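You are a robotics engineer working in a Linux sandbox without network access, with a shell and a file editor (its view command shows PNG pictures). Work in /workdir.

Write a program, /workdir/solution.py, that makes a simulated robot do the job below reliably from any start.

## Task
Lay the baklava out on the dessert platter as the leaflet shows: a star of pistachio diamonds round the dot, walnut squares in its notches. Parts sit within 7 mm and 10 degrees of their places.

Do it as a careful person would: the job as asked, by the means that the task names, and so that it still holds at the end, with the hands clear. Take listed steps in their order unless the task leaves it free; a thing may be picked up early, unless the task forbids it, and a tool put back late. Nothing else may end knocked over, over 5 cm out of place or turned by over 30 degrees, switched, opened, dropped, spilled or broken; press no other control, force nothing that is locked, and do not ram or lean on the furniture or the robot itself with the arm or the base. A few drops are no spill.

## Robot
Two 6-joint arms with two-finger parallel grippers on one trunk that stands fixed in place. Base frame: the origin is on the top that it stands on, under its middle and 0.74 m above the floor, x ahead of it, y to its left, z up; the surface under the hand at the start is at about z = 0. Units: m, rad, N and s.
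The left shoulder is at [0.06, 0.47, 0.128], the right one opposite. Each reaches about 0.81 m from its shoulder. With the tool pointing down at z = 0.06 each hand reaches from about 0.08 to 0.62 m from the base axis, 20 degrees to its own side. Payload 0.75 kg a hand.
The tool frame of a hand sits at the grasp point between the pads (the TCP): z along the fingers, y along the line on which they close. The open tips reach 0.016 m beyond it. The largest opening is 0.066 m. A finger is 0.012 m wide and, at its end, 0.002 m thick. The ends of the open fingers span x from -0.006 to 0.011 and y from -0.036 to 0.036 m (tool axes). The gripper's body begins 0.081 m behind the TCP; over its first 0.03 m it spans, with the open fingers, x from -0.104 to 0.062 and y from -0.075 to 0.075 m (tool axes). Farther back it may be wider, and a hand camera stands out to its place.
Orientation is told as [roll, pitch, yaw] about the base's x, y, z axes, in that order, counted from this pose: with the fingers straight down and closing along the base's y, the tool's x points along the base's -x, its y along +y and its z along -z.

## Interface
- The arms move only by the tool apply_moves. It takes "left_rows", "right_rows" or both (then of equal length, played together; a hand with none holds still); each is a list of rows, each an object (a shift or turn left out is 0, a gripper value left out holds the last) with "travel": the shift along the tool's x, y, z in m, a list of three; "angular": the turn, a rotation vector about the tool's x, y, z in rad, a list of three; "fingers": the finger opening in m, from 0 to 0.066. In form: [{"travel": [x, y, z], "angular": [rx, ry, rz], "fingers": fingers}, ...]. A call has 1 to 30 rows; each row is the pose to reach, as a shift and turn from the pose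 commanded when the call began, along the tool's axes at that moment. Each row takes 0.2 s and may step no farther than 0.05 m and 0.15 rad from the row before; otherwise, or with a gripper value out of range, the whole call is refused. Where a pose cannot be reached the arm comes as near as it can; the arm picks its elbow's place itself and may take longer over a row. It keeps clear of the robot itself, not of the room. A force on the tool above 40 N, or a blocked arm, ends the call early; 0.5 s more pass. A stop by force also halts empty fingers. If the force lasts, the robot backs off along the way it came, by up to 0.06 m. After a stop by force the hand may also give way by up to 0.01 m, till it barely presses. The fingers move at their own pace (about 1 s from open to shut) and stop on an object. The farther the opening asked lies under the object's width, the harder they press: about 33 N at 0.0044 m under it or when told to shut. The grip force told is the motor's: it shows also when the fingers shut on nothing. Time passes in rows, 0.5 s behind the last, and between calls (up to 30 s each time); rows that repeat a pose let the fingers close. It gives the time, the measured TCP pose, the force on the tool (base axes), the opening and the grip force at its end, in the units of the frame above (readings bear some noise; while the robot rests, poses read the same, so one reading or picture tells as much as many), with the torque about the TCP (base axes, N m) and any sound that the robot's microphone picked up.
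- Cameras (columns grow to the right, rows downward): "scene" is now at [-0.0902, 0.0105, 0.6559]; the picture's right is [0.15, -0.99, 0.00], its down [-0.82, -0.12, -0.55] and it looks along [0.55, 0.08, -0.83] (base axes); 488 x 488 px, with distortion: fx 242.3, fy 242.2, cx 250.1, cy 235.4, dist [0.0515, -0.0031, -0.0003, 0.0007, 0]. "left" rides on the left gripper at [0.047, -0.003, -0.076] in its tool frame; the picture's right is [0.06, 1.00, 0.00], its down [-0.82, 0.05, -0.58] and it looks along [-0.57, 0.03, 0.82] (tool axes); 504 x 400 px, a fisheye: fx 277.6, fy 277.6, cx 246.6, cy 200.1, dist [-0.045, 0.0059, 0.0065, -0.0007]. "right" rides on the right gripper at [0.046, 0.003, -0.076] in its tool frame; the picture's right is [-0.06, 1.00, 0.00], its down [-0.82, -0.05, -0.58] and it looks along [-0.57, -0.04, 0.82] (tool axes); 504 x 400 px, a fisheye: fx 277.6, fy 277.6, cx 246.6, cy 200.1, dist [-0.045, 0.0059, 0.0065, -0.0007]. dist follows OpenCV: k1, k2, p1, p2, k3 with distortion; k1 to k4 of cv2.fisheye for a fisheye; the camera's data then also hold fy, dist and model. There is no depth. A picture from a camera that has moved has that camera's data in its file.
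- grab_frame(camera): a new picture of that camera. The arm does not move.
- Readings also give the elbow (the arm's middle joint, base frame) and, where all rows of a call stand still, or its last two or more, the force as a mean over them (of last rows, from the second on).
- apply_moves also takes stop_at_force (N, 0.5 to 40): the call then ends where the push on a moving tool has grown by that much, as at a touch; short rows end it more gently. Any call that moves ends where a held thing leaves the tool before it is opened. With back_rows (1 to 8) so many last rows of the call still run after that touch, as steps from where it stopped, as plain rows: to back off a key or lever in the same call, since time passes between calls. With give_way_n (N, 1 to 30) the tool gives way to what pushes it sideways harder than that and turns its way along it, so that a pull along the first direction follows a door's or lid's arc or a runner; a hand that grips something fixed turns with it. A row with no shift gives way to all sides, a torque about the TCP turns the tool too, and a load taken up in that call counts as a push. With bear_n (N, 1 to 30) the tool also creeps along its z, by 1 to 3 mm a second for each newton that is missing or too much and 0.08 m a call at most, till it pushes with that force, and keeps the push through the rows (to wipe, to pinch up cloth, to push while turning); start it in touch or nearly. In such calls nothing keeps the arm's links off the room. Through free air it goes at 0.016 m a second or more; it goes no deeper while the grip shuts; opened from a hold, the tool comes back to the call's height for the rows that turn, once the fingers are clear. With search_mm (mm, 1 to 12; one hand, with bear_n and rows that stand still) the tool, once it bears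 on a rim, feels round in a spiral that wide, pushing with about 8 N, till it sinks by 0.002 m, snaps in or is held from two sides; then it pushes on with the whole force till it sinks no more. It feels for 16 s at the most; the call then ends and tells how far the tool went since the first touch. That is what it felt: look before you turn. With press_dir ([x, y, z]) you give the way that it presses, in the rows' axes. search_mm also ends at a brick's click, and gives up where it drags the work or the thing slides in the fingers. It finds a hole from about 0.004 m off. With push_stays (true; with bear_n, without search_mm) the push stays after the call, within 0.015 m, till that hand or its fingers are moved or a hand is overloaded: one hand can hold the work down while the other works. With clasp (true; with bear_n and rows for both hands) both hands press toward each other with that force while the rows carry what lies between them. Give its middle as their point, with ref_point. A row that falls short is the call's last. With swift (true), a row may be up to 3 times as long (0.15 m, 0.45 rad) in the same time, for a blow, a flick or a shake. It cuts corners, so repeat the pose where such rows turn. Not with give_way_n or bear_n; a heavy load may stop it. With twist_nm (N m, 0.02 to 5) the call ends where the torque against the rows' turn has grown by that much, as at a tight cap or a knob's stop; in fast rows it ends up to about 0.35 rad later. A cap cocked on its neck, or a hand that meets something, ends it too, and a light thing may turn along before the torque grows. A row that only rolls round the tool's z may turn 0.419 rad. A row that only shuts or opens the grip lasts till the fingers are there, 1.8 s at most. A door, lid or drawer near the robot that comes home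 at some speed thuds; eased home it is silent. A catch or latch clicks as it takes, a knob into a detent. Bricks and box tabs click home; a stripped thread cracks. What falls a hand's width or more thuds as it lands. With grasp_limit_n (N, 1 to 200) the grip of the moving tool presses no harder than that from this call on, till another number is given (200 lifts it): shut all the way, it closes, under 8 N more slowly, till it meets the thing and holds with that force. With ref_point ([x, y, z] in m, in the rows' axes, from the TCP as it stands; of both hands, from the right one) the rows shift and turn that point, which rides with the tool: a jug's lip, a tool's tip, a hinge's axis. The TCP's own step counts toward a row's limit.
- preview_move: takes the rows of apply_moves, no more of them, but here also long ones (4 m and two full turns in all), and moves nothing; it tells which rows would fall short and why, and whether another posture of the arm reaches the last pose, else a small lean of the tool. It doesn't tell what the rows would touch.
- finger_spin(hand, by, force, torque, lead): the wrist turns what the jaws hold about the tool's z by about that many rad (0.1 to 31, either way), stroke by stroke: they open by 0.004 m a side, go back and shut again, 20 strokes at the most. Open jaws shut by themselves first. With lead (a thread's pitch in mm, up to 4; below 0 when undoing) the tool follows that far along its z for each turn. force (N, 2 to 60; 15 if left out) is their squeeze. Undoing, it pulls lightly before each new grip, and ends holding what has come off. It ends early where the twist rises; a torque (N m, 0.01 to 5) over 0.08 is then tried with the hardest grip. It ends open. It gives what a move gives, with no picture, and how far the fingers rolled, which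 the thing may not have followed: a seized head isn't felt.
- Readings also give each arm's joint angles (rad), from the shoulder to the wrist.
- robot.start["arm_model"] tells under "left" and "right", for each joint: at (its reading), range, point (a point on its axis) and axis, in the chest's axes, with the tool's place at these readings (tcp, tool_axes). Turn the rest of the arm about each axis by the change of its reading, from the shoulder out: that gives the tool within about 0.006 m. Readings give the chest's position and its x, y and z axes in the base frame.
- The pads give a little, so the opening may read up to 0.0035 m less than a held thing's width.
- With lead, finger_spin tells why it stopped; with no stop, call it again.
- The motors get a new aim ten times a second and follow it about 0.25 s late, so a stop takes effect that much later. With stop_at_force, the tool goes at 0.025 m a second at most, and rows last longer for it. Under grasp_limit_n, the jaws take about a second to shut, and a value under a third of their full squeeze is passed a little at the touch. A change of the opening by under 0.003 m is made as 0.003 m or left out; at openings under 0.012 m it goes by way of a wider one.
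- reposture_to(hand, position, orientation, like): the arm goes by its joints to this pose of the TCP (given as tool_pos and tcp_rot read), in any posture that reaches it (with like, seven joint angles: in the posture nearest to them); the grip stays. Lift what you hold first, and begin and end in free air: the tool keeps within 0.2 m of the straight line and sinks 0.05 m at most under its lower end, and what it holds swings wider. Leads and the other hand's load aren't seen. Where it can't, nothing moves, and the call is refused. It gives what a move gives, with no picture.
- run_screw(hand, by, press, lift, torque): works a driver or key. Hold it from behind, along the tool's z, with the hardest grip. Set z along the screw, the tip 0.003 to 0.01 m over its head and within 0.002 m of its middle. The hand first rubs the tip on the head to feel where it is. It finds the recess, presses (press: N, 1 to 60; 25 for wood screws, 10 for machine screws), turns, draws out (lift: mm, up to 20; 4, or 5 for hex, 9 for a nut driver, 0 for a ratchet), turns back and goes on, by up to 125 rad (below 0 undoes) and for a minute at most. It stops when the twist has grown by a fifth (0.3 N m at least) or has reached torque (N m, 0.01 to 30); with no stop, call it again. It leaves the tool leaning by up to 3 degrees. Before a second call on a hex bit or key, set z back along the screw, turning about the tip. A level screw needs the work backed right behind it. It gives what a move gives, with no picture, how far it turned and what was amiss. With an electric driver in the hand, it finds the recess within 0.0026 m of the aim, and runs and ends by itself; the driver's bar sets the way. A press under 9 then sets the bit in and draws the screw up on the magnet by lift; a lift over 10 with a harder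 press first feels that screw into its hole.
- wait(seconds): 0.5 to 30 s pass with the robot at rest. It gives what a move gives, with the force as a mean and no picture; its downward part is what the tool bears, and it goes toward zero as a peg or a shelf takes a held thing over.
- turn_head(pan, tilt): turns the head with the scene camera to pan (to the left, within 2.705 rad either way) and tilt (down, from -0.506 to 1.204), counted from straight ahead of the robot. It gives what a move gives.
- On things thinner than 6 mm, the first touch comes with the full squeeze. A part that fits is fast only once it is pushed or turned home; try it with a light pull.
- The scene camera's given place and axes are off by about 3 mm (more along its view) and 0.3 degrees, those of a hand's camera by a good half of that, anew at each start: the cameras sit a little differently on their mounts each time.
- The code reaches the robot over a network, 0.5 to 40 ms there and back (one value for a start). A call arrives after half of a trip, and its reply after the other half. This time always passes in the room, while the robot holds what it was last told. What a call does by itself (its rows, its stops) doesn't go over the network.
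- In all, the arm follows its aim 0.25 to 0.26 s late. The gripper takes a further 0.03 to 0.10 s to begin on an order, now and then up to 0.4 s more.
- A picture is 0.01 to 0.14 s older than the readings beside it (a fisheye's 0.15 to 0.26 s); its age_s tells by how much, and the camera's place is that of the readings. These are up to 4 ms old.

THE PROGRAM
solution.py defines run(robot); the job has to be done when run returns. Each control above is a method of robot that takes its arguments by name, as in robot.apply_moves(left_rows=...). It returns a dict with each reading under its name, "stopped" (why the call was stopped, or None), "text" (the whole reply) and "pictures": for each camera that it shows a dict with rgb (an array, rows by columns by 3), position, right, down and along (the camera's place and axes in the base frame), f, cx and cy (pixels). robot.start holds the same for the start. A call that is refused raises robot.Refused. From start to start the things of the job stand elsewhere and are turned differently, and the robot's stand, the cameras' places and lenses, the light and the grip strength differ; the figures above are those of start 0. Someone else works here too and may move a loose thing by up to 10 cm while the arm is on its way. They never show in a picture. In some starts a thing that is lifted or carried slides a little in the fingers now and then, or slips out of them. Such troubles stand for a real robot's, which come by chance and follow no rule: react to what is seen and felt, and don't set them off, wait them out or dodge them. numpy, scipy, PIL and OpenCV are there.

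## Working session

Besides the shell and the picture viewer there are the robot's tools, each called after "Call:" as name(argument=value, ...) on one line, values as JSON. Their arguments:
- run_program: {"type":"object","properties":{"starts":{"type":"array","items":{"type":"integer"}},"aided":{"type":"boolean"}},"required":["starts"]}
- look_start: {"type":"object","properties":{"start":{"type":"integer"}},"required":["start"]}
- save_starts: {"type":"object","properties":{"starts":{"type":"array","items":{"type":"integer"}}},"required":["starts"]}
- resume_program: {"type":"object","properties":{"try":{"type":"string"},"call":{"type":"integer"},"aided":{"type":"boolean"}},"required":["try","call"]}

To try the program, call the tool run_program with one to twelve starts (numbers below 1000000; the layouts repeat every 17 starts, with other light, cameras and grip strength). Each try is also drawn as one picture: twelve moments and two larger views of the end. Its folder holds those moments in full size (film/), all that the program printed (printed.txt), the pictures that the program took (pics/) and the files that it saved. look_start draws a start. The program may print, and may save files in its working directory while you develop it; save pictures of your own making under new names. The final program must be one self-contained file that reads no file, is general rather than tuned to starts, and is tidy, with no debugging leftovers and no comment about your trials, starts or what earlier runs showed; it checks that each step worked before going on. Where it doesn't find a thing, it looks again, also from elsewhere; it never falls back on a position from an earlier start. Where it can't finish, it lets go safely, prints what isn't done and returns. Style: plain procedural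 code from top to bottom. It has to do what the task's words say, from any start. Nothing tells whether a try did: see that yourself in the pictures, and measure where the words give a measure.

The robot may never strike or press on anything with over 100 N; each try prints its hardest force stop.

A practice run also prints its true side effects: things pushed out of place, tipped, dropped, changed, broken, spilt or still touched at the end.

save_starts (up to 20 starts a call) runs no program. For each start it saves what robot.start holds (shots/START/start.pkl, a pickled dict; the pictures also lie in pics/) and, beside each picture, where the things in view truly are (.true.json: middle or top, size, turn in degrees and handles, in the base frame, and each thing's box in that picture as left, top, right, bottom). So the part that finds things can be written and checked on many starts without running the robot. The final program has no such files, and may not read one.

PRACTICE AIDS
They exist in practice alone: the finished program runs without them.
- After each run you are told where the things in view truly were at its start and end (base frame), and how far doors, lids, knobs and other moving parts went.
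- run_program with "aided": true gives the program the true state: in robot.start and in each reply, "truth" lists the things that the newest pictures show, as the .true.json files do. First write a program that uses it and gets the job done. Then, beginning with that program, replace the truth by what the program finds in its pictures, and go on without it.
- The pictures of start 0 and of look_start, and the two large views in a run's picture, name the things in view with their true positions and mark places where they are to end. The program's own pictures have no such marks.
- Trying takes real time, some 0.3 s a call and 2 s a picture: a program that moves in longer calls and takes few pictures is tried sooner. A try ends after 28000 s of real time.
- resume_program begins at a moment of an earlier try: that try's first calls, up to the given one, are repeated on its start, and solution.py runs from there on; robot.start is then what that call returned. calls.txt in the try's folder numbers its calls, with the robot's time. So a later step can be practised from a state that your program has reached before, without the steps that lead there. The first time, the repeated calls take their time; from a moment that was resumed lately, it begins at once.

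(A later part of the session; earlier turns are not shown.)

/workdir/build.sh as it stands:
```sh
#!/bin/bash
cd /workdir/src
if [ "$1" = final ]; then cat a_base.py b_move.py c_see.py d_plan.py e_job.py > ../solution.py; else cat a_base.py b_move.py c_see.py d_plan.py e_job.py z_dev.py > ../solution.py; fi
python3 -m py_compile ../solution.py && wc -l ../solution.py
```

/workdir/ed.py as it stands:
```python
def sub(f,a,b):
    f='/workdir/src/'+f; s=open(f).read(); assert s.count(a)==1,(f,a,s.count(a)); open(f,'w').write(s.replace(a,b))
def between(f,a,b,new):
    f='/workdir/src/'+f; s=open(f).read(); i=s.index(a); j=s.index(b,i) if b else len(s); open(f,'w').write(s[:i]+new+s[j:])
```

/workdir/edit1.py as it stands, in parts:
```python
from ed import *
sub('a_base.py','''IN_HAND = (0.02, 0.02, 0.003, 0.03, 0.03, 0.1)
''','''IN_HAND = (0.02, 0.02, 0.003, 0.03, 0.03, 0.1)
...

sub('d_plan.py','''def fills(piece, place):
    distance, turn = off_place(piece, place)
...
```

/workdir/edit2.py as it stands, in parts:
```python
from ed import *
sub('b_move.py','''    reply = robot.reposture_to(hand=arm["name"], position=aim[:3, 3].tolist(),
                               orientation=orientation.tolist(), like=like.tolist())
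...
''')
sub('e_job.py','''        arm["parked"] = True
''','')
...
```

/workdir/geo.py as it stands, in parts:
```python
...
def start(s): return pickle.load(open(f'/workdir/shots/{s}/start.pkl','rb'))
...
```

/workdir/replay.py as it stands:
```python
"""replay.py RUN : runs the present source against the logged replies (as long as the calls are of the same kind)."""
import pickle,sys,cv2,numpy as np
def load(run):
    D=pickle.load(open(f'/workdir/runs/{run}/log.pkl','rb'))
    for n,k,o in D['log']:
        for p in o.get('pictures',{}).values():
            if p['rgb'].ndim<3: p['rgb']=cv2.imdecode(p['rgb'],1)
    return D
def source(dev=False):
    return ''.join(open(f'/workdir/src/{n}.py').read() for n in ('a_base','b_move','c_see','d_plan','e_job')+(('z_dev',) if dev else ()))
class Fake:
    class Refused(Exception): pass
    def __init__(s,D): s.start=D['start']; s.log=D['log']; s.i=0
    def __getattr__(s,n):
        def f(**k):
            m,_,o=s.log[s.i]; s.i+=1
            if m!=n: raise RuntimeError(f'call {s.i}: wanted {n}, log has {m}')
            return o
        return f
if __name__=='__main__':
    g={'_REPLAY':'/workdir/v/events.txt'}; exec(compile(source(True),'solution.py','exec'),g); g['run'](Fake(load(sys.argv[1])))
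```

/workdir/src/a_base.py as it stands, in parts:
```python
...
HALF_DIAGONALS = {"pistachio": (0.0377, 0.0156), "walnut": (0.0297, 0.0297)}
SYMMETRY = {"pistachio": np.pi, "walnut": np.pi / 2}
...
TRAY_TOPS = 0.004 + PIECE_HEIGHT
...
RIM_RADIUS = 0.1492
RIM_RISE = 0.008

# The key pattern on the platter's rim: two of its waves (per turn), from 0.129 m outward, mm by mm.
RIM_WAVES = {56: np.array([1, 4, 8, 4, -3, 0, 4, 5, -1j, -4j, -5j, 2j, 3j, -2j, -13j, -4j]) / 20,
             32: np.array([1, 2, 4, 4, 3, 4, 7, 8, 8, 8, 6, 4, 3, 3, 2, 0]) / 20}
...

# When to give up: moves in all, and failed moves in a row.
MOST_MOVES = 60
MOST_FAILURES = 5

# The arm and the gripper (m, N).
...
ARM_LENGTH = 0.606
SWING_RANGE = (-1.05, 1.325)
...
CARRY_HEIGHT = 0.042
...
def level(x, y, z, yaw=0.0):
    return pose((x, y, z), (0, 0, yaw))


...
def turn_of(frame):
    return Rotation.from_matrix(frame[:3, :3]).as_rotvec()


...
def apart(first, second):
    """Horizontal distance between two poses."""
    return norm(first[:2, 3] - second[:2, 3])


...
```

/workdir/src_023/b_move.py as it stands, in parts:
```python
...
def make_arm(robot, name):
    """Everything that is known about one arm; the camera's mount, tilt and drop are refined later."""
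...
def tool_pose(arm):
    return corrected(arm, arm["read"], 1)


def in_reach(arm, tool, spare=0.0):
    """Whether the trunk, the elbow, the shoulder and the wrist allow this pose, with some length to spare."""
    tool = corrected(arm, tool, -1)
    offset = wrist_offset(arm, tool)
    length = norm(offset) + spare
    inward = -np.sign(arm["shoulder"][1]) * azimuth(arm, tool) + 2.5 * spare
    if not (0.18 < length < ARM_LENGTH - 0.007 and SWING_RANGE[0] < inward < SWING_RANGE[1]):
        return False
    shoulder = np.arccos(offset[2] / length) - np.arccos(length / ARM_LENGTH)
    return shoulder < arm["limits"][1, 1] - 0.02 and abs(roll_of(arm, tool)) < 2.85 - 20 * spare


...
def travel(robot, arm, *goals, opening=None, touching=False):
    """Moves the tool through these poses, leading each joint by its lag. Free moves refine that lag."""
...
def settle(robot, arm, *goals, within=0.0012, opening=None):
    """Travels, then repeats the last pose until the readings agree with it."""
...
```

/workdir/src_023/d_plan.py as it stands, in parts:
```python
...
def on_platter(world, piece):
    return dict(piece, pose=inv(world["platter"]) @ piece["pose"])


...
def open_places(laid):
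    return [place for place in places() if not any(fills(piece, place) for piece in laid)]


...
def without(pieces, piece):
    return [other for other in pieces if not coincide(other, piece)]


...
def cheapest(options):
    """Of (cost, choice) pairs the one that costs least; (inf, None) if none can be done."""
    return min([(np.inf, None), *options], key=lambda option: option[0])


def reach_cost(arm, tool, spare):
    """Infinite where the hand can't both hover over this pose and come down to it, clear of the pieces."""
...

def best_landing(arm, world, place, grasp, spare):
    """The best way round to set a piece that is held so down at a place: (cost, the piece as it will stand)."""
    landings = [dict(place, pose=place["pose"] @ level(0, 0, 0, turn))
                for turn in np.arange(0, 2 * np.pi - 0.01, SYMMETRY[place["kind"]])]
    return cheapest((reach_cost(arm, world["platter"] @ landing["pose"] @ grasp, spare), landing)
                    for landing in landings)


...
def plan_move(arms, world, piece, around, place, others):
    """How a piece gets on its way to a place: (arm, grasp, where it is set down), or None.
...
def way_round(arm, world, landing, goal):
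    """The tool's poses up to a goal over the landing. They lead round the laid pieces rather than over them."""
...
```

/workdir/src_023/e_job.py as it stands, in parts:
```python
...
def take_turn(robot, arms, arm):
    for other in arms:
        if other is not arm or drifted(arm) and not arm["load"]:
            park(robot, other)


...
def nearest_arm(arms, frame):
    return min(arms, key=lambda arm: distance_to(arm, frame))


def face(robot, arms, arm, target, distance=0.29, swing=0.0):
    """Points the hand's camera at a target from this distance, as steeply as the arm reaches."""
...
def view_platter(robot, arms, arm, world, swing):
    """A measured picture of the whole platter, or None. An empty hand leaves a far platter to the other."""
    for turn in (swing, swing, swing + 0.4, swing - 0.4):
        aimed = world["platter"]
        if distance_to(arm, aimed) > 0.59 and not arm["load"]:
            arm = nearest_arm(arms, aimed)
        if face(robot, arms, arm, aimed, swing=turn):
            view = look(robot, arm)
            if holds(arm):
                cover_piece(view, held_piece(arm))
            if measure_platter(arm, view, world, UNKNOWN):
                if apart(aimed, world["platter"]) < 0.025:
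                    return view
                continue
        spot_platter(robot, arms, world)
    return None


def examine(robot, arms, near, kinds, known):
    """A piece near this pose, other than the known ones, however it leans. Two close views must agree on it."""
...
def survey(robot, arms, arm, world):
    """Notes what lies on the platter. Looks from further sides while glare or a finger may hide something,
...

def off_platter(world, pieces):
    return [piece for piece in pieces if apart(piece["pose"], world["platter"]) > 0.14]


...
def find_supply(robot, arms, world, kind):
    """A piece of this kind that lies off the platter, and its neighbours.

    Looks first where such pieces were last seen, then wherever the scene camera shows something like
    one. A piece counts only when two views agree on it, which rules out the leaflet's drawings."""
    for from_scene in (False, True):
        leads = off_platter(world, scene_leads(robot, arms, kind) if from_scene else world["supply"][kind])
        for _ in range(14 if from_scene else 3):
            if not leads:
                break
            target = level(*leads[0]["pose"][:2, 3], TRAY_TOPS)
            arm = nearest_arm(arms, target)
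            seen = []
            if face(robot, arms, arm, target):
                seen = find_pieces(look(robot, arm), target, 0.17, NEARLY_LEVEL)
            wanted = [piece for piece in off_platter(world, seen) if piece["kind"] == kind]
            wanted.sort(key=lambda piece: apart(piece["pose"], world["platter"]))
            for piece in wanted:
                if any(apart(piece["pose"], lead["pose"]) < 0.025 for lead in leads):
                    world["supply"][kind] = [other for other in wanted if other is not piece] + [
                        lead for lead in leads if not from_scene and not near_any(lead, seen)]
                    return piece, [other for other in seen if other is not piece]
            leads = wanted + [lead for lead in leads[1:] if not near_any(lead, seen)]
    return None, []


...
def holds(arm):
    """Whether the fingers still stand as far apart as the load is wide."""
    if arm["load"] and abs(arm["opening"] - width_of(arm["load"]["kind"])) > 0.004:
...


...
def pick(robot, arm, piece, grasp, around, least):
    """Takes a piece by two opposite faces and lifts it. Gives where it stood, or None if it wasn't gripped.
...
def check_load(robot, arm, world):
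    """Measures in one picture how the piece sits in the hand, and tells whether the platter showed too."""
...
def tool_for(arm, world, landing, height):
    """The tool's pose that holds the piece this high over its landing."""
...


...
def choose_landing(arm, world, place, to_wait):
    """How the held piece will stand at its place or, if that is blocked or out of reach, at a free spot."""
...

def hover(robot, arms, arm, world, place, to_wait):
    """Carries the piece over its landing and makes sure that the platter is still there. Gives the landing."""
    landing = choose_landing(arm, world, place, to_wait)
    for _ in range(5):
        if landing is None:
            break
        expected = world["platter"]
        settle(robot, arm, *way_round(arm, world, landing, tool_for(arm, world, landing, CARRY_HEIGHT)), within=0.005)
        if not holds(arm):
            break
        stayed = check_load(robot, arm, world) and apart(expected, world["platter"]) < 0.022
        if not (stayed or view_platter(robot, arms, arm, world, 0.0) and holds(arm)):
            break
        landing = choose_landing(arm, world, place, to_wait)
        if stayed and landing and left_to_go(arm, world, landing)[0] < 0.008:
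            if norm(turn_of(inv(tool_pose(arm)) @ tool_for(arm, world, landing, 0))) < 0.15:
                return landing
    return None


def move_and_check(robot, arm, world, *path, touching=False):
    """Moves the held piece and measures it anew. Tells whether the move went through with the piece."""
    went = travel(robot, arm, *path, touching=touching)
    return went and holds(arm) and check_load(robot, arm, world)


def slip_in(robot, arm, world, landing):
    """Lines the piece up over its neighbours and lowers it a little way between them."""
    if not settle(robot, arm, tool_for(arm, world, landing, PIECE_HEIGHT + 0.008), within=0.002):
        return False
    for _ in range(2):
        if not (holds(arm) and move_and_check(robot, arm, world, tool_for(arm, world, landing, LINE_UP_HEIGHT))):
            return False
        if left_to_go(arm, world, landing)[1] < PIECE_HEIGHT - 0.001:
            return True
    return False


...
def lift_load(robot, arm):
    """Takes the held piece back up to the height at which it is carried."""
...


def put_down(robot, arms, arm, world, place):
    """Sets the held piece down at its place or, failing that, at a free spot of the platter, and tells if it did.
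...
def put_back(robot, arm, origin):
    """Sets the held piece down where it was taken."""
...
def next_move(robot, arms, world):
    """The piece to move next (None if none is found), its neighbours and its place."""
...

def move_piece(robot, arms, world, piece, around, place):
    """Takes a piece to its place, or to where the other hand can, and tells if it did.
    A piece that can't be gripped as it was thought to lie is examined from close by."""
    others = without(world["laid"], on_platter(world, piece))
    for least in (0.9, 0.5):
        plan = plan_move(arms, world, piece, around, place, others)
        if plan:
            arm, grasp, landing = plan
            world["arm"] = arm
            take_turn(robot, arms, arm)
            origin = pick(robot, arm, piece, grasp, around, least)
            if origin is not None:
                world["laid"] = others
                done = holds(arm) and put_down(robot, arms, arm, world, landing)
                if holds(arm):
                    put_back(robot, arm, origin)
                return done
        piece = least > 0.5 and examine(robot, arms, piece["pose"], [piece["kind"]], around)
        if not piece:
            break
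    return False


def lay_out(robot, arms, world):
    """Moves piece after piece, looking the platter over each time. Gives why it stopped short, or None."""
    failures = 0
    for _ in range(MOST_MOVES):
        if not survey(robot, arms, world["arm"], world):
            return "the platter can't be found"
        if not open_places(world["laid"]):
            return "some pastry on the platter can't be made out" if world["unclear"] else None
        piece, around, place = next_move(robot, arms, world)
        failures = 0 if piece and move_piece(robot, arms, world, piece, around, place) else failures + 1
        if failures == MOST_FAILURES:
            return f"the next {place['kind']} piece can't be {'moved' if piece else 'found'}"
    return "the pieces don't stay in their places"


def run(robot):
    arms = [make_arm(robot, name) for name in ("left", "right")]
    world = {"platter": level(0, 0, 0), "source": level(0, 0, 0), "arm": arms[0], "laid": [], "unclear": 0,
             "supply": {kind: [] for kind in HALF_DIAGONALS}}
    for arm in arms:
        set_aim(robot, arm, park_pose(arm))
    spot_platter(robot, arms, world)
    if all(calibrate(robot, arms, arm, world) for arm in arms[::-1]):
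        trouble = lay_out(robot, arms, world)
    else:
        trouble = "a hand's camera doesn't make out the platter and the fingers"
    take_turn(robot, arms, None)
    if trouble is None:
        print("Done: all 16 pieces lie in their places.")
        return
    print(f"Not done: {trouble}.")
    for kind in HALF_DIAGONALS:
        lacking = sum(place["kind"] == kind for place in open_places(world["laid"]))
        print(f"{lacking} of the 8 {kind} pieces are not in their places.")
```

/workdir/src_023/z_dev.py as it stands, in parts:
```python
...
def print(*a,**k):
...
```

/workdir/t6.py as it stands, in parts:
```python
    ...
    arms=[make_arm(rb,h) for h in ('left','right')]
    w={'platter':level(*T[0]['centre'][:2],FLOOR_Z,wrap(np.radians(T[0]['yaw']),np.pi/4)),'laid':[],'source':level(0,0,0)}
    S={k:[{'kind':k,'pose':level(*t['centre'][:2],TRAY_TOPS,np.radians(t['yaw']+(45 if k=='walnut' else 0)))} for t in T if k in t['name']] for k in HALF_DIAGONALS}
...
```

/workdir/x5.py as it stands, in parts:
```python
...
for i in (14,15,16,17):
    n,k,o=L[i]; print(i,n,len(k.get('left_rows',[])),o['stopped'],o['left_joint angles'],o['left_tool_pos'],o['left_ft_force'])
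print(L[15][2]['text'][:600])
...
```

```bash
cd /workdir && sed -i "s/n,k,o=L\[i\]; print(i,n,len(k.get('left_rows',\[\])),o\['stopped'\],o\['left_joint angles'\],o\['left_tool_pos'\],o\['left_ft_force'\])/n,k,o=L[i]; print(i,n,len(k.get('left_rows',[])),o.get('stopped'),o.get('left_joint angles'),o.get('left_tool_pos'),o.get('left_ft_force'))/" x5.py && python3 x5.py
```

```text
[[-3.054 -1.815  0.     0.035 -3.054 -1.833 -3.054]
 [ 3.054  1.222  0.     3.107  3.054  2.199  3.054]]
14 grab_frame 0 None None None None
15 apply_moves 18 None [-0.14, -1.316, 0.0, 2.538, 0.504, 1.881, -1.37] [0.0789, 0.3798, 0.187] [1.2, -0.3, 2.3]
16 apply_moves 3 None [-0.239, -1.244, 0.0, 2.367, 0.536, 2.025, -1.415] [0.0754, 0.3794, 0.2335] [-1.7, -1.3, -4.2]
17 reposture_to 0 None [-0.237, -1.243, 0.0, 2.365, 0.536, 2.023, -1.412] [0.0758, 0.3795, 0.234] [-0.1, 0.7, 0.7]
time_s: 40.1
left_tool_pos: [0.0789, 0.3798, 0.187]
left_tcp_rot: [-0.021, -0.478, -1.393]
left_ft_force: [1.2, -0.3, 2.3]
left_ft_torque: [0.08, -0.02, 0.07]
left_width: 0.066
left_finger_force: 0.1
left_joint angles: [-0.14, -1.316, 0.0, 2.538, 0.504, 1.881, -1.37]
left_elbow: [-0.2128, 0.4321, 0.2609]
right_tool_pos: [0.3197, -0.471, 0.2222]
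right_tcp_rot: [0.081, -0.002, 0.0]
right_ft_force: [-1.6, 1.0, -1.6]
right_ft_torque: [0.03, 0.02, -0.03]
right_width: 0.066
right_finger_force: 0.1
right_joint angles: [-0.065, -0.326, 0.0, 1.932, 0.08, 1.541, -0.068]
right_elbow: [0.0201, -0.4671, 0.
0 [0.293 0.056] near 0.217 far 0.459 maxdx [0.201 0.265] min|dy| 0.237
1 [ 0.292 -0.044] near 0.194 far 0.454 maxdx [ 0.167 -0.27 ] min|dy| 0.247
2 [ 0.397 -0.046] near 0.223 far 0.468 maxdx [ 0.078 -0.238] min|dy| 0.238
3 [0.346 0.103] near 0.21 far 0.482 maxdx [0.146 0.28 ] min|dy| 0.246
4 [ 0.335 -0.1  ] near 0.17 far 0.408 maxdx [ 0.108 -0.241] min|dy| 0.241
5 [0.391 0.106] near 0.226 far 0.517 maxdx [0.123 0.275] min|dy| 0.253
6 [0.363 0.056] near 0.183 far 0.429 maxdx [0.091 0.245] min|dy| 0.236
7 [0.402 0.059] near 0.202 far 0.456 maxdx [0.076 0.363] min|dy| 0.255
8 [ 0.349 -0.106] near 0.204 far 0.484 maxdx [ 0.124 -0.247] min|dy| 0.244
9 [ 0.295 -0.01 ] near 0.201 far 0.449 maxdx [0.161 0.343] min|dy| 0.229
10 [ 0.377 -0.062] near 0.191 far 0.434 maxdx [ 0.072 -0.232] min|dy| 0.232
11 [ 0.411 -0.097] near 0.208 far 0.495 maxdx [ 0.078 -0.267] min|dy| 0.259
12 [ 0.36  -0.047] near 0.2 far 0.442 maxdx [ 0.084 -0.235] min|dy| 0.235
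13 [0.382 0.05 ] near 0.208 far 0.448 maxdx [0.108 0.385] min|dy| 0.229
14 [0.396 0.052] near 0.184 far 0.427 maxdx [0.06  0.354] min|dy| 0.234
15 [0.366 0.007] near 0.208 far 0.448 maxdx [0.105 0.284] min|dy| 0.232
16 [ 0.341 -0.053] near 0.204 far 0.459 maxdx [ 0.153 -0.269] min|dy| 0.234
```

```bash
cd /workdir && python3 - <<'E'
from ed import *
sub('b_move.py','''    if not (0.18 < length < ARM_LENGTH - 0.007 and SWING_RANGE[0] < inward < SWING_RANGE[1]):
        return False
''','''    if not (0.18 < length < ARM_LENGTH - 0.007 and SWING_RANGE[0] < inward < SWING_RANGE[1]):
        return False
    if norm(offset[:2]) < 0.07 + spare:
        return False
''')
sub('a_base.py','''# When to give up: moves in all, and failed moves in a row.
MOST_MOVES = 60
MOST_FAILURES = 5
''','''# So many moves in a row may leave the star no fuller before the job is given up.
PATIENCE = 10
''')
sub('a_base.py','''RIM_RISE = 0.008
''','''RIM_RISE = 0.008
LEAFLET_BEHIND = 0.2
LEAFLET_HALF_WIDTH = 0.228
''')
sub('d_plan.py','''def best_landing(arm, world, place, grasp, spare):
    """The best way round to set a piece that is held so down at a place: (cost, the piece as it will stand)."""
    landings = [dict(place, pose=place["pose"] @ level(0, 0, 0, turn))
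                for turn in np.arange(0, 2 * np.pi - 0.01, SYMMETRY[place["kind"]])]
    return cheapest((reach_cost(arm, world["platter"] @ landing["pose"] @ grasp, spare), landing)
                    for landing in landings)
''','''def landing_cost(arm, world, tool, spare):
    """The reach cost of a tool pose in the platter's frame, and more for each time that one like it failed."""
    failures = sum(apart(tool, failed) < 0.02 and norm(turn_of(inv(tool) @ failed)) < 0.5 for failed in world["failed"])
    return reach_cost(arm, world["platter"] @ tool, spare) + 0.4 * failures


def best_landing(arm, world, place, grasp, spare):
    """The best way round to set a piece that is held so down at a place: (cost, the piece as it will stand)."""
    landings = [dict(place, pose=place["pose"] @ level(0, 0, 0, turn))
                for turn in np.arange(0, 2 * np.pi - 0.01, SYMMETRY[place["kind"]])]
    return cheapest((landing_cost(arm, world, landing["pose"] @ grasp, spare), landing) for landing in landings)
''')
sub('e_job.py','''def off_platter(world, pieces):
    return [piece for piece in pieces if apart(piece["pose"], world["platter"]) > 0.14]
''','''def in_supply(world, pieces):
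    """The pieces that lie neither on the platter nor behind it, where the leaflet with its drawings stands."""
    kept = []
    for piece in pieces:
        behind, aside = piece["pose"][:2, 3] - world["first platter"][:2, 3]
        on_leaflet = behind > LEAFLET_BEHIND and abs(aside) < LEAFLET_HALF_WIDTH
        if apart(piece["pose"], world["platter"]) > 0.14 and not on_leaflet:
            kept.append(piece)
    return kept
''')
s=open('src/e_job.py').read().replace('off_platter(','in_supply(')
open('src/e_job.py','w').write(s)
sub('e_job.py','''    one. A piece counts only when two views agree on it, which rules out the leaflet's drawings."""''','''    one. A piece counts only when two views agree on it."""''')
between('e_job.py','def hover(','def slip_in(','''def hover(robot, arms, arm, world, place, to_wait):
    """Carries the piece over its landing and makes sure that the platter is still there. Gives the landing."""
    landing = choose_landing(arm, world, place, to_wait)
    for _ in range(5):
        if landing is None:
            break
        expected = world["platter"]
        settle(robot, arm, *way_round(arm, world, landing, tool_for(arm, world, landing, CARRY_HEIGHT)), within=0.005)
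        if not holds(arm):
            break
        stayed = check_load(robot, arm, world) and apart(expected, world["platter"]) < 0.022
        if not (stayed or view_platter(robot, arms, arm, world, 0.0) and holds(arm)):
            break
        goal = tool_for(arm, world, landing, 0)
        if reach_cost(arm, goal, 0.0) == np.inf:
            landing = choose_landing(arm, world, place, to_wait)
        elif stayed and apart(goal, tool_pose(arm)) < 0.008 and norm(turn_of(inv(tool_pose(arm)) @ goal)) < 0.15:
            return landing
    return None


def move_and_check(robot, arm, world, *path, touching=False):
    """Moves the held piece and measures it anew. Tells whether it is still held, over the unmoved platter."""
    expected = world["platter"]
    if not (travel(robot, arm, *path, touching=touching) and holds(arm)):
        return False
    check_load(robot, arm, world)
    return apart(expected, world["platter"]) < 0.01


''')
sub('e_job.py','''        if holds(arm):
            lift_load(robot, arm)
        if not holds(arm):
''','''        if holds(arm):
            if landing:
                world["failed"].append(landing["pose"] @ arm["load"]["grasp"])
            lift_load(robot, arm)
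        if not holds(arm):
''')
between('e_job.py','def move_piece(','def run(','''def move_piece(robot, arms, world, piece, around, place):
    """Takes a piece to its place, or to where the other hand can.
    A piece that can't be gripped as it was thought to lie is examined from close by."""
    others = without(world["laid"], on_platter(world, piece))
    for least in (0.9, 0.5):
        plan = plan_move(arms, world, piece, around, place, others)
        if plan:
            arm, grasp, landing = plan
            world["arm"] = arm
            take_turn(robot, arms, arm)
            origin = pick(robot, arm, piece, grasp, around, least)
            if origin is not None:
                world["laid"] = others
                if holds(arm) and not put_down(robot, arms, arm, world, landing) and holds(arm):
                    put_back(robot, arm, origin)
                return
        piece = least > 0.5 and examine(robot, arms, piece["pose"], [piece["kind"]], around)
        if not piece:
            return


def lay_out(robot, arms, world):
    """Moves piece after piece, looking the platter over each time. Gives why it stopped short, or None."""
    fewest, idle = np.inf, 0
    while survey(robot, arms, world["arm"], world):
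        lacking = len(open_places(world["laid"]))
        if not lacking:
            return "some pastry on the platter can't be made out" if world["unclear"] else None
        fewest, idle = (lacking, 0) if lacking < fewest else (fewest, idle + 1)
        if idle == PATIENCE:
            return "the next piece can't be found or laid"
        piece, around, place = next_move(robot, arms, world)
        if piece:
            move_piece(robot, arms, world, piece, around, place)
    return "the platter can't be found"


''')
sub('e_job.py','''             "supply": {kind: [] for kind in HALF_DIAGONALS}}''','''             "supply": {kind: [] for kind in HALF_DIAGONALS}, "failed": []}''')
sub('e_job.py','''        trouble = lay_out(robot, arms, world)
''','''        world["first platter"] = world["platter"]
        trouble = lay_out(robot, arms, world)
''')
E
sed -i "s/'laid':\[\],'source':level(0,0,0)}/'laid':[],'source':level(0,0,0),'failed':[]}/" t6.py
cat > t7.py <<'E'
from views import *
import json
exec(source())
globals()['take_turn']=lambda *a:None
G=[]
def tr(robot,arm,goal,**k): G.append(goal); return True
globals()['travel']=tr
for s in range(17):
    rb=Fake(dict(start=pickle.load(open(f'shots/{s}/start.pkl','rb')),log=[])); T=json.load(open(f'shots/{s}/pics/000_scene.true.json'))['things']
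    arms=[make_arm(rb,h) for h in ('left','right')]; bad=[]
    for t in T[1:]:
        P=level(*t['centre'][:2],TRAY_TOPS); arm=nearest_arm(arms,P)
        for d,sw in ((0.29,0),(0.19,0),(0.19,0.8),(0.19,-0.8)):
            if not face(rb,arms,arm,P,d,sw): bad.append((np.round(P[:2,3],2).tolist(),d,sw))
    print(s,bad)
E
(python3 t6.py 0 > v/o1.txt & python3 t6.py 1 > v/o2.txt; wait); cat v/o1.txt v/o2.txt | cut -c1-220; python3 t7.py
```

```text
0 l0 l0 l0 l0 l0(0.8) l0(0.8) l0(0.8) l0(0.8) r0> l0(1.0) r0> l0(0.8) r0(0.8) r0(1.0) r0> l0(0.8) r8(0.7) r-16(0.1) r0(1.0) worst 2.5 body 4.6 finger 0.1 3.0
2 l0> r0 l0> r-8 l0> r0 l-8 l0> r0(0.8) l0> r0(0.8) l0> r-8(0.4) l-8(0.4) r-8(0.5) r-16(0.2) r0(1.0) r0(0.8) r-24(-0.3) r0(0.8) r-8(0.5) r0(1.0) worst 2.5 body 4.6 finger -0.3 2.9
4 l0> r0 l0> r0 l0> r0 l-16 l-32> r0(0.8) l0> r0(0.8) l0> r0(0.8) l-16(0.0) r0(0.8) r0(1.0) r0(1.0) r0(0.8) r0(1.0) r0(0.8) r0(0.8) r0(1.0) worst 2.5 body 4.6 finger 0.0 4.2
6 l0 l0 l0 l0 l0(0.8) l0(0.8) l0(0.8) l0(0.8) r0> l0(0.8) r0> l0(1.0) r0(1.0) r-8(0.5) r0> l-8(0.5) r16(0.1) r-24(-0.4) r0(1.0) worst 2.5 body 4.6 finger -0.4 2.3
8 l0> r0 l0> r0 l0> r0 l-16 l0> r0(0.8) l0> r0(0.8) l0> r0(0.8) l-16(0.0) r0(0.8) r0(1.0) r0(1.0) r0(0.8) r0(1.0) r0(0.8) r0(0.8) r0(1.0) worst 2.5 body 4.6 finger 0.0 3.5
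10 l0> r0 l0> r0 l0> r0 l-8 l0> r0(0.8) l0> r0(0.8) l0> r0(0.8) l-8(0.4) r-8(0.5) r-16(0.2) r0(1.0) r0(0.8) r-16(0.2) r0(0.8) r0(0.8) r0(1.0) worst 2.5 body 4.6 finger 0.2 2.7
12 l0> r0 l8 l0> r0 l-8 l0> r0(0.8) l0> r0(0.8) l16(0.0) l0(0.8) r-8(0.5) r-16(0.2) r0(1.0) r0(0.8) r-16(0.2) r0(0.8) r0(0.8) r0(1.0) worst 2.5 body 4.6 finger 0.0 2.4
14 l-8 l0 l-8 l0 l0(0.8) l-8(0.4) l0(0.8) l0(0.8) r0> l0(1.0) r0> l-8(0.5) r-8(0.5) r-8(0.7) r0> l-16(0.1) r24(-0.4) r-24(-0.4) r0(1.0) worst 2.5 body 4.6 finger -0.4 2.0
16 l0> r0 l8 l0> r0 l0 l0> r0(0.8) l0> r0(0.8) l-16(0.0) l0(0.8) r0(0.8) r-8(0.7) r0(1.0) r0(0.8) r8(0.7) r0(0.8) r0(0.8) r0(1.0) worst 2.5 body 4.6 finger 0.0 2.2
1 l-16 l0 l8 l0 l-16(-0.0) l8(0.4) l0(0.8) l0(0.8) r0(0.8) r0(1.0) r0(1.0) r0(0.8) r-8(0.7) r0(1.0) r0(0.8) r0(1.0) worst 2.1 body 4.6 finger -0.0 2.3
3 l0 l0 l0 l0 l0(0.8) l0(0.8) l0(0.8) l0(0.8) r0> l0(1.0) r0> l0(0.8) r-16(0.2) r-16(0.1) r0> l0(0.8) r0> l0(1.0) r0> l0(1.0) r-8(0.7) worst 2.5 body 4.6 finger 0.1 2.0
5 l0 l0 l0 l0 l0(0.8) l0(0.8) l0(0.8) l0(0.8) r-8> l0(1.0) r-8> l0(0.8) r-16(0.2) r-24(-0.4) r-8> l0(0.8) r-8> l0(1.0) r-8> l-8(0.7) r-16(0.2) worst 2.5 body 4.6 finger -0.4 2.5
7 l-8 l0 l-8 l0 l0(0.8) l-8(0.4) l0(0.8) l0(0.8) r0> l0(1.0) r0> l-8(0.5) r-16(0.1) r-8(0.7) r0> l-16(0.1) r24(-0.4) r0> l-16(0.2) r0(0.8) worst 2.5 body 4.6 finger -0.4 2.2
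9 l-8 l0 l0 l0 l0(0.8) l-8(0.4) l0(0.8) l0(0.8) r-8(0.5) r-8(0.7) r0(0.8) r0(1.0) r0> l0(0.8) r0(1.0) r0(0.8) r0(1.0) worst 2.5 body 4.6 finger 0.4 1.7
11 l-16> r0 l-16> r0 l-16> r0 l-24 l-16> r0(0.8) l-16> r0(0.8) l-16> r0(0.8) l-24(-0.5) r0(0.8) r8(0.7) r0(1.0) r0(0.8) r8(0.7) r0(0.8) r0(0.8) r0(1.0) worst 2.5 body 4.6 finger -0.5 4.6
13 l-8 l0 l0 l0 l0(0.8) l-8(0.4) l0(0.8) l0(0.8) r0> l0(1.0) r0> l0(1.0) r-8(0.5) r0(1.0) r0> l-16(0.1) r16(0.1) r24(-0.4) r0(1.0) worst 2.5 body 4.6 finger -0.4 1.9
15 l-16 l0 l8 l0 l-16(-0.0) l-8(0.4) l0(0.8) l0(0.8) r0> l0(1.0) r-24(-0.3) r0(1.0) r0(0.8) r-8> l0(0.8) r0(0.8) r8(0.5) r0(1.0) worst 2.5 body 4.6 finger -0.3 1.8
0 []
1 []
2 []
3 []
4 []
5 []
6 []
7 []
8 []
9 []
10 []
11 []
12 []
13 []
14 []
15 []
16 []
```

```bash
cd /workdir && ./build.sh && (timeout 500 python3 replay.py 023_start9 2>&1 | tail -8 | cut -c1-250); awk 'length>120{print FILENAME": "FNR}' src/[a-e]*.py; cat ck.py; ls runs/023_start9
```

```text
1527 ../solution.py
           ~~~~~~~~~~~~~~^^^^^
  File "/workdir/replay.py", line 17, in f
    if m!=n: raise RuntimeError(f'call {s.i}: wanted {n}, log has {m}')
             ^^^^^^^^^^^^^^^^^^^^^^^^^^^^^^^^^^^^^^^^^^^^^^^^^^^^^^^^^^
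RuntimeError: call 50: wanted reposture_to, log has grab_frame

calls 49 pics 16 sim 90.3 cpu 15 stops []
n=1 unclear 0 yaw -0.3 p270:1.1/1
"""ck.py RUN.. : true final errors from aided logs"""
import pickle,sys,numpy as np
def errs(P,items):
    out=[]
    for name,c,yaw in items:
        k=name[0]; r=np.array(c[:2])-P[0][:2]; a=(np.degrees(np.arctan2(r[1],r[0]))-P[1])
        off=0 if k=='p' else 22.5; a0=round((a-off)/45)*45+off; R=0.0427 if k=='p' else 0.0786
        t=np.radians(a0+P[1]); d=np.linalg.norm(r-R*np.array([np.cos(t),np.sin(t)]))*1000
        e=(yaw-P[1]-a0+90)%180-90 if k=='p' else (yaw-P[1]-a0-45+45)%90-45
        out.append((k,a0%360,d,e,c[2]))
    return sorted(out)
if __name__=='__main__':
  for run in sys.argv[1:]:
    L=pickle.load(open(f'/workdir/runs/{run}/log.pkl','rb'))['log']
    best=None
    for n,k,o in L[::-1][:8]:
        T=o.get('truth',[])
        if best is None or len(T)>len(best): best=T
    P=[t for t in best if t['name']=='dessert platter'][0]
    E=errs((np.array(P['centre']),P['yaw']),[(t['name'],t['centre'],t['yaw']) for t in best if 'baklava' in t['name']])
    print(run,len(E),'max %.1f mm %.0f deg'%(max(e[2] for e in E),max(abs(e[3]) for e in E)),' '.join(f'{k}{a:.0f}:{d:.1f}/{e:.0f}' for k,a,d,e,z in E))
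calls.txt
events.txt
film
film.png
log.pkl
pics
printed.txt
solution.py
```

```bash
cd /workdir && tail -12 v/events.txt | cut -c1-200; echo; awk '$1>=43 && $1<=51' runs/023_start9/events.txt | cut -c1-200
```

```text
    note_readings(arm, robot.reposture_to(hand=arm["name"], position=aim[:3, 3].tolist(),
                       ~~~~~~~~~~~~~~~~~~^^^^^^^^^^^^^^^^^^^^^^^^^^^^^^^^^^^^^^^^^^^^^^^^
                                          orientation=orientation.tolist(), like=like.tolist()))
                                          ^^^^^^^^^^^^^^^^^^^^^^^^^^^^^^^^^^^^^^^^^^^^^^^^^^^^^
  File "solution.py", line 1470, in f
    try: o=getattr(s.r,n)(**k)
           ~~~~~~~~~~~~~~^^^^^
  File "/workdir/replay.py", line 17, in f
    if m!=n: raise RuntimeError(f'call {s.i}: wanted {n}, log has {m}')
             ^^^^^^^^^^^^^^^^^^^^^^^^^^^^^^^^^^^^^^^^^^^^^^^^^^^^^^^^^^
RuntimeError: call 50: wanted reposture_to, log has grab_frame


43 travel left True goal [296.6, 255.6, 40.6] err [0.1, 0.9, -1.0] rot [0.2, 0.3, 0.1] w 0.0423 t 75.2
44 set_fingers 0.0000 -> 0.0283 at [296.6, 255.9, 40.1]
45 travel left True goal [296.6, 255.9, 82.1] err [-0.7, 1.3, -1.0] rot [0.1, -0.2, 0.2] w 0.0283 t 79.1
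45 pick True
46 travel left True goal [343.1, -8.7, 85.5] err [-1.7, -0.4, 1.3] rot [-0.2, 0.1, 0.1] w 0.0283 t 82.8
47 follow s 0.94 [343.8, -8.3, 76.3] moved [-1.1, -0.6, -0.6] rot [-0.2, -0.3, 0.1] n [-0.2, 0.4]
47 measure_platter left True [301.0, -8.0, 8.0] yaw -0.3 tilt [-3.6, -1.7] drop -2.4
47 left_to_go 1.3 43.6
49 travel left True goal [347.4, -7.4, 86.2] err [1.9, -0.5, 0.6] rot [-0.1, -0.1, 0.4] w 0.0283 t 90.3
50 follow s 0.98 [347.1, -8.6, 75.7] moved [0.2, 0.2, -0.5] rot [-0.5, 0.1, -0.1] n [0.1, 0.6]
50 measure_platter left True [300.7, -8.4, 8.0] yaw -0.0 tilt [-3.4, -1.3] drop -2.0
50 left_to_go 2.5 41.6
```

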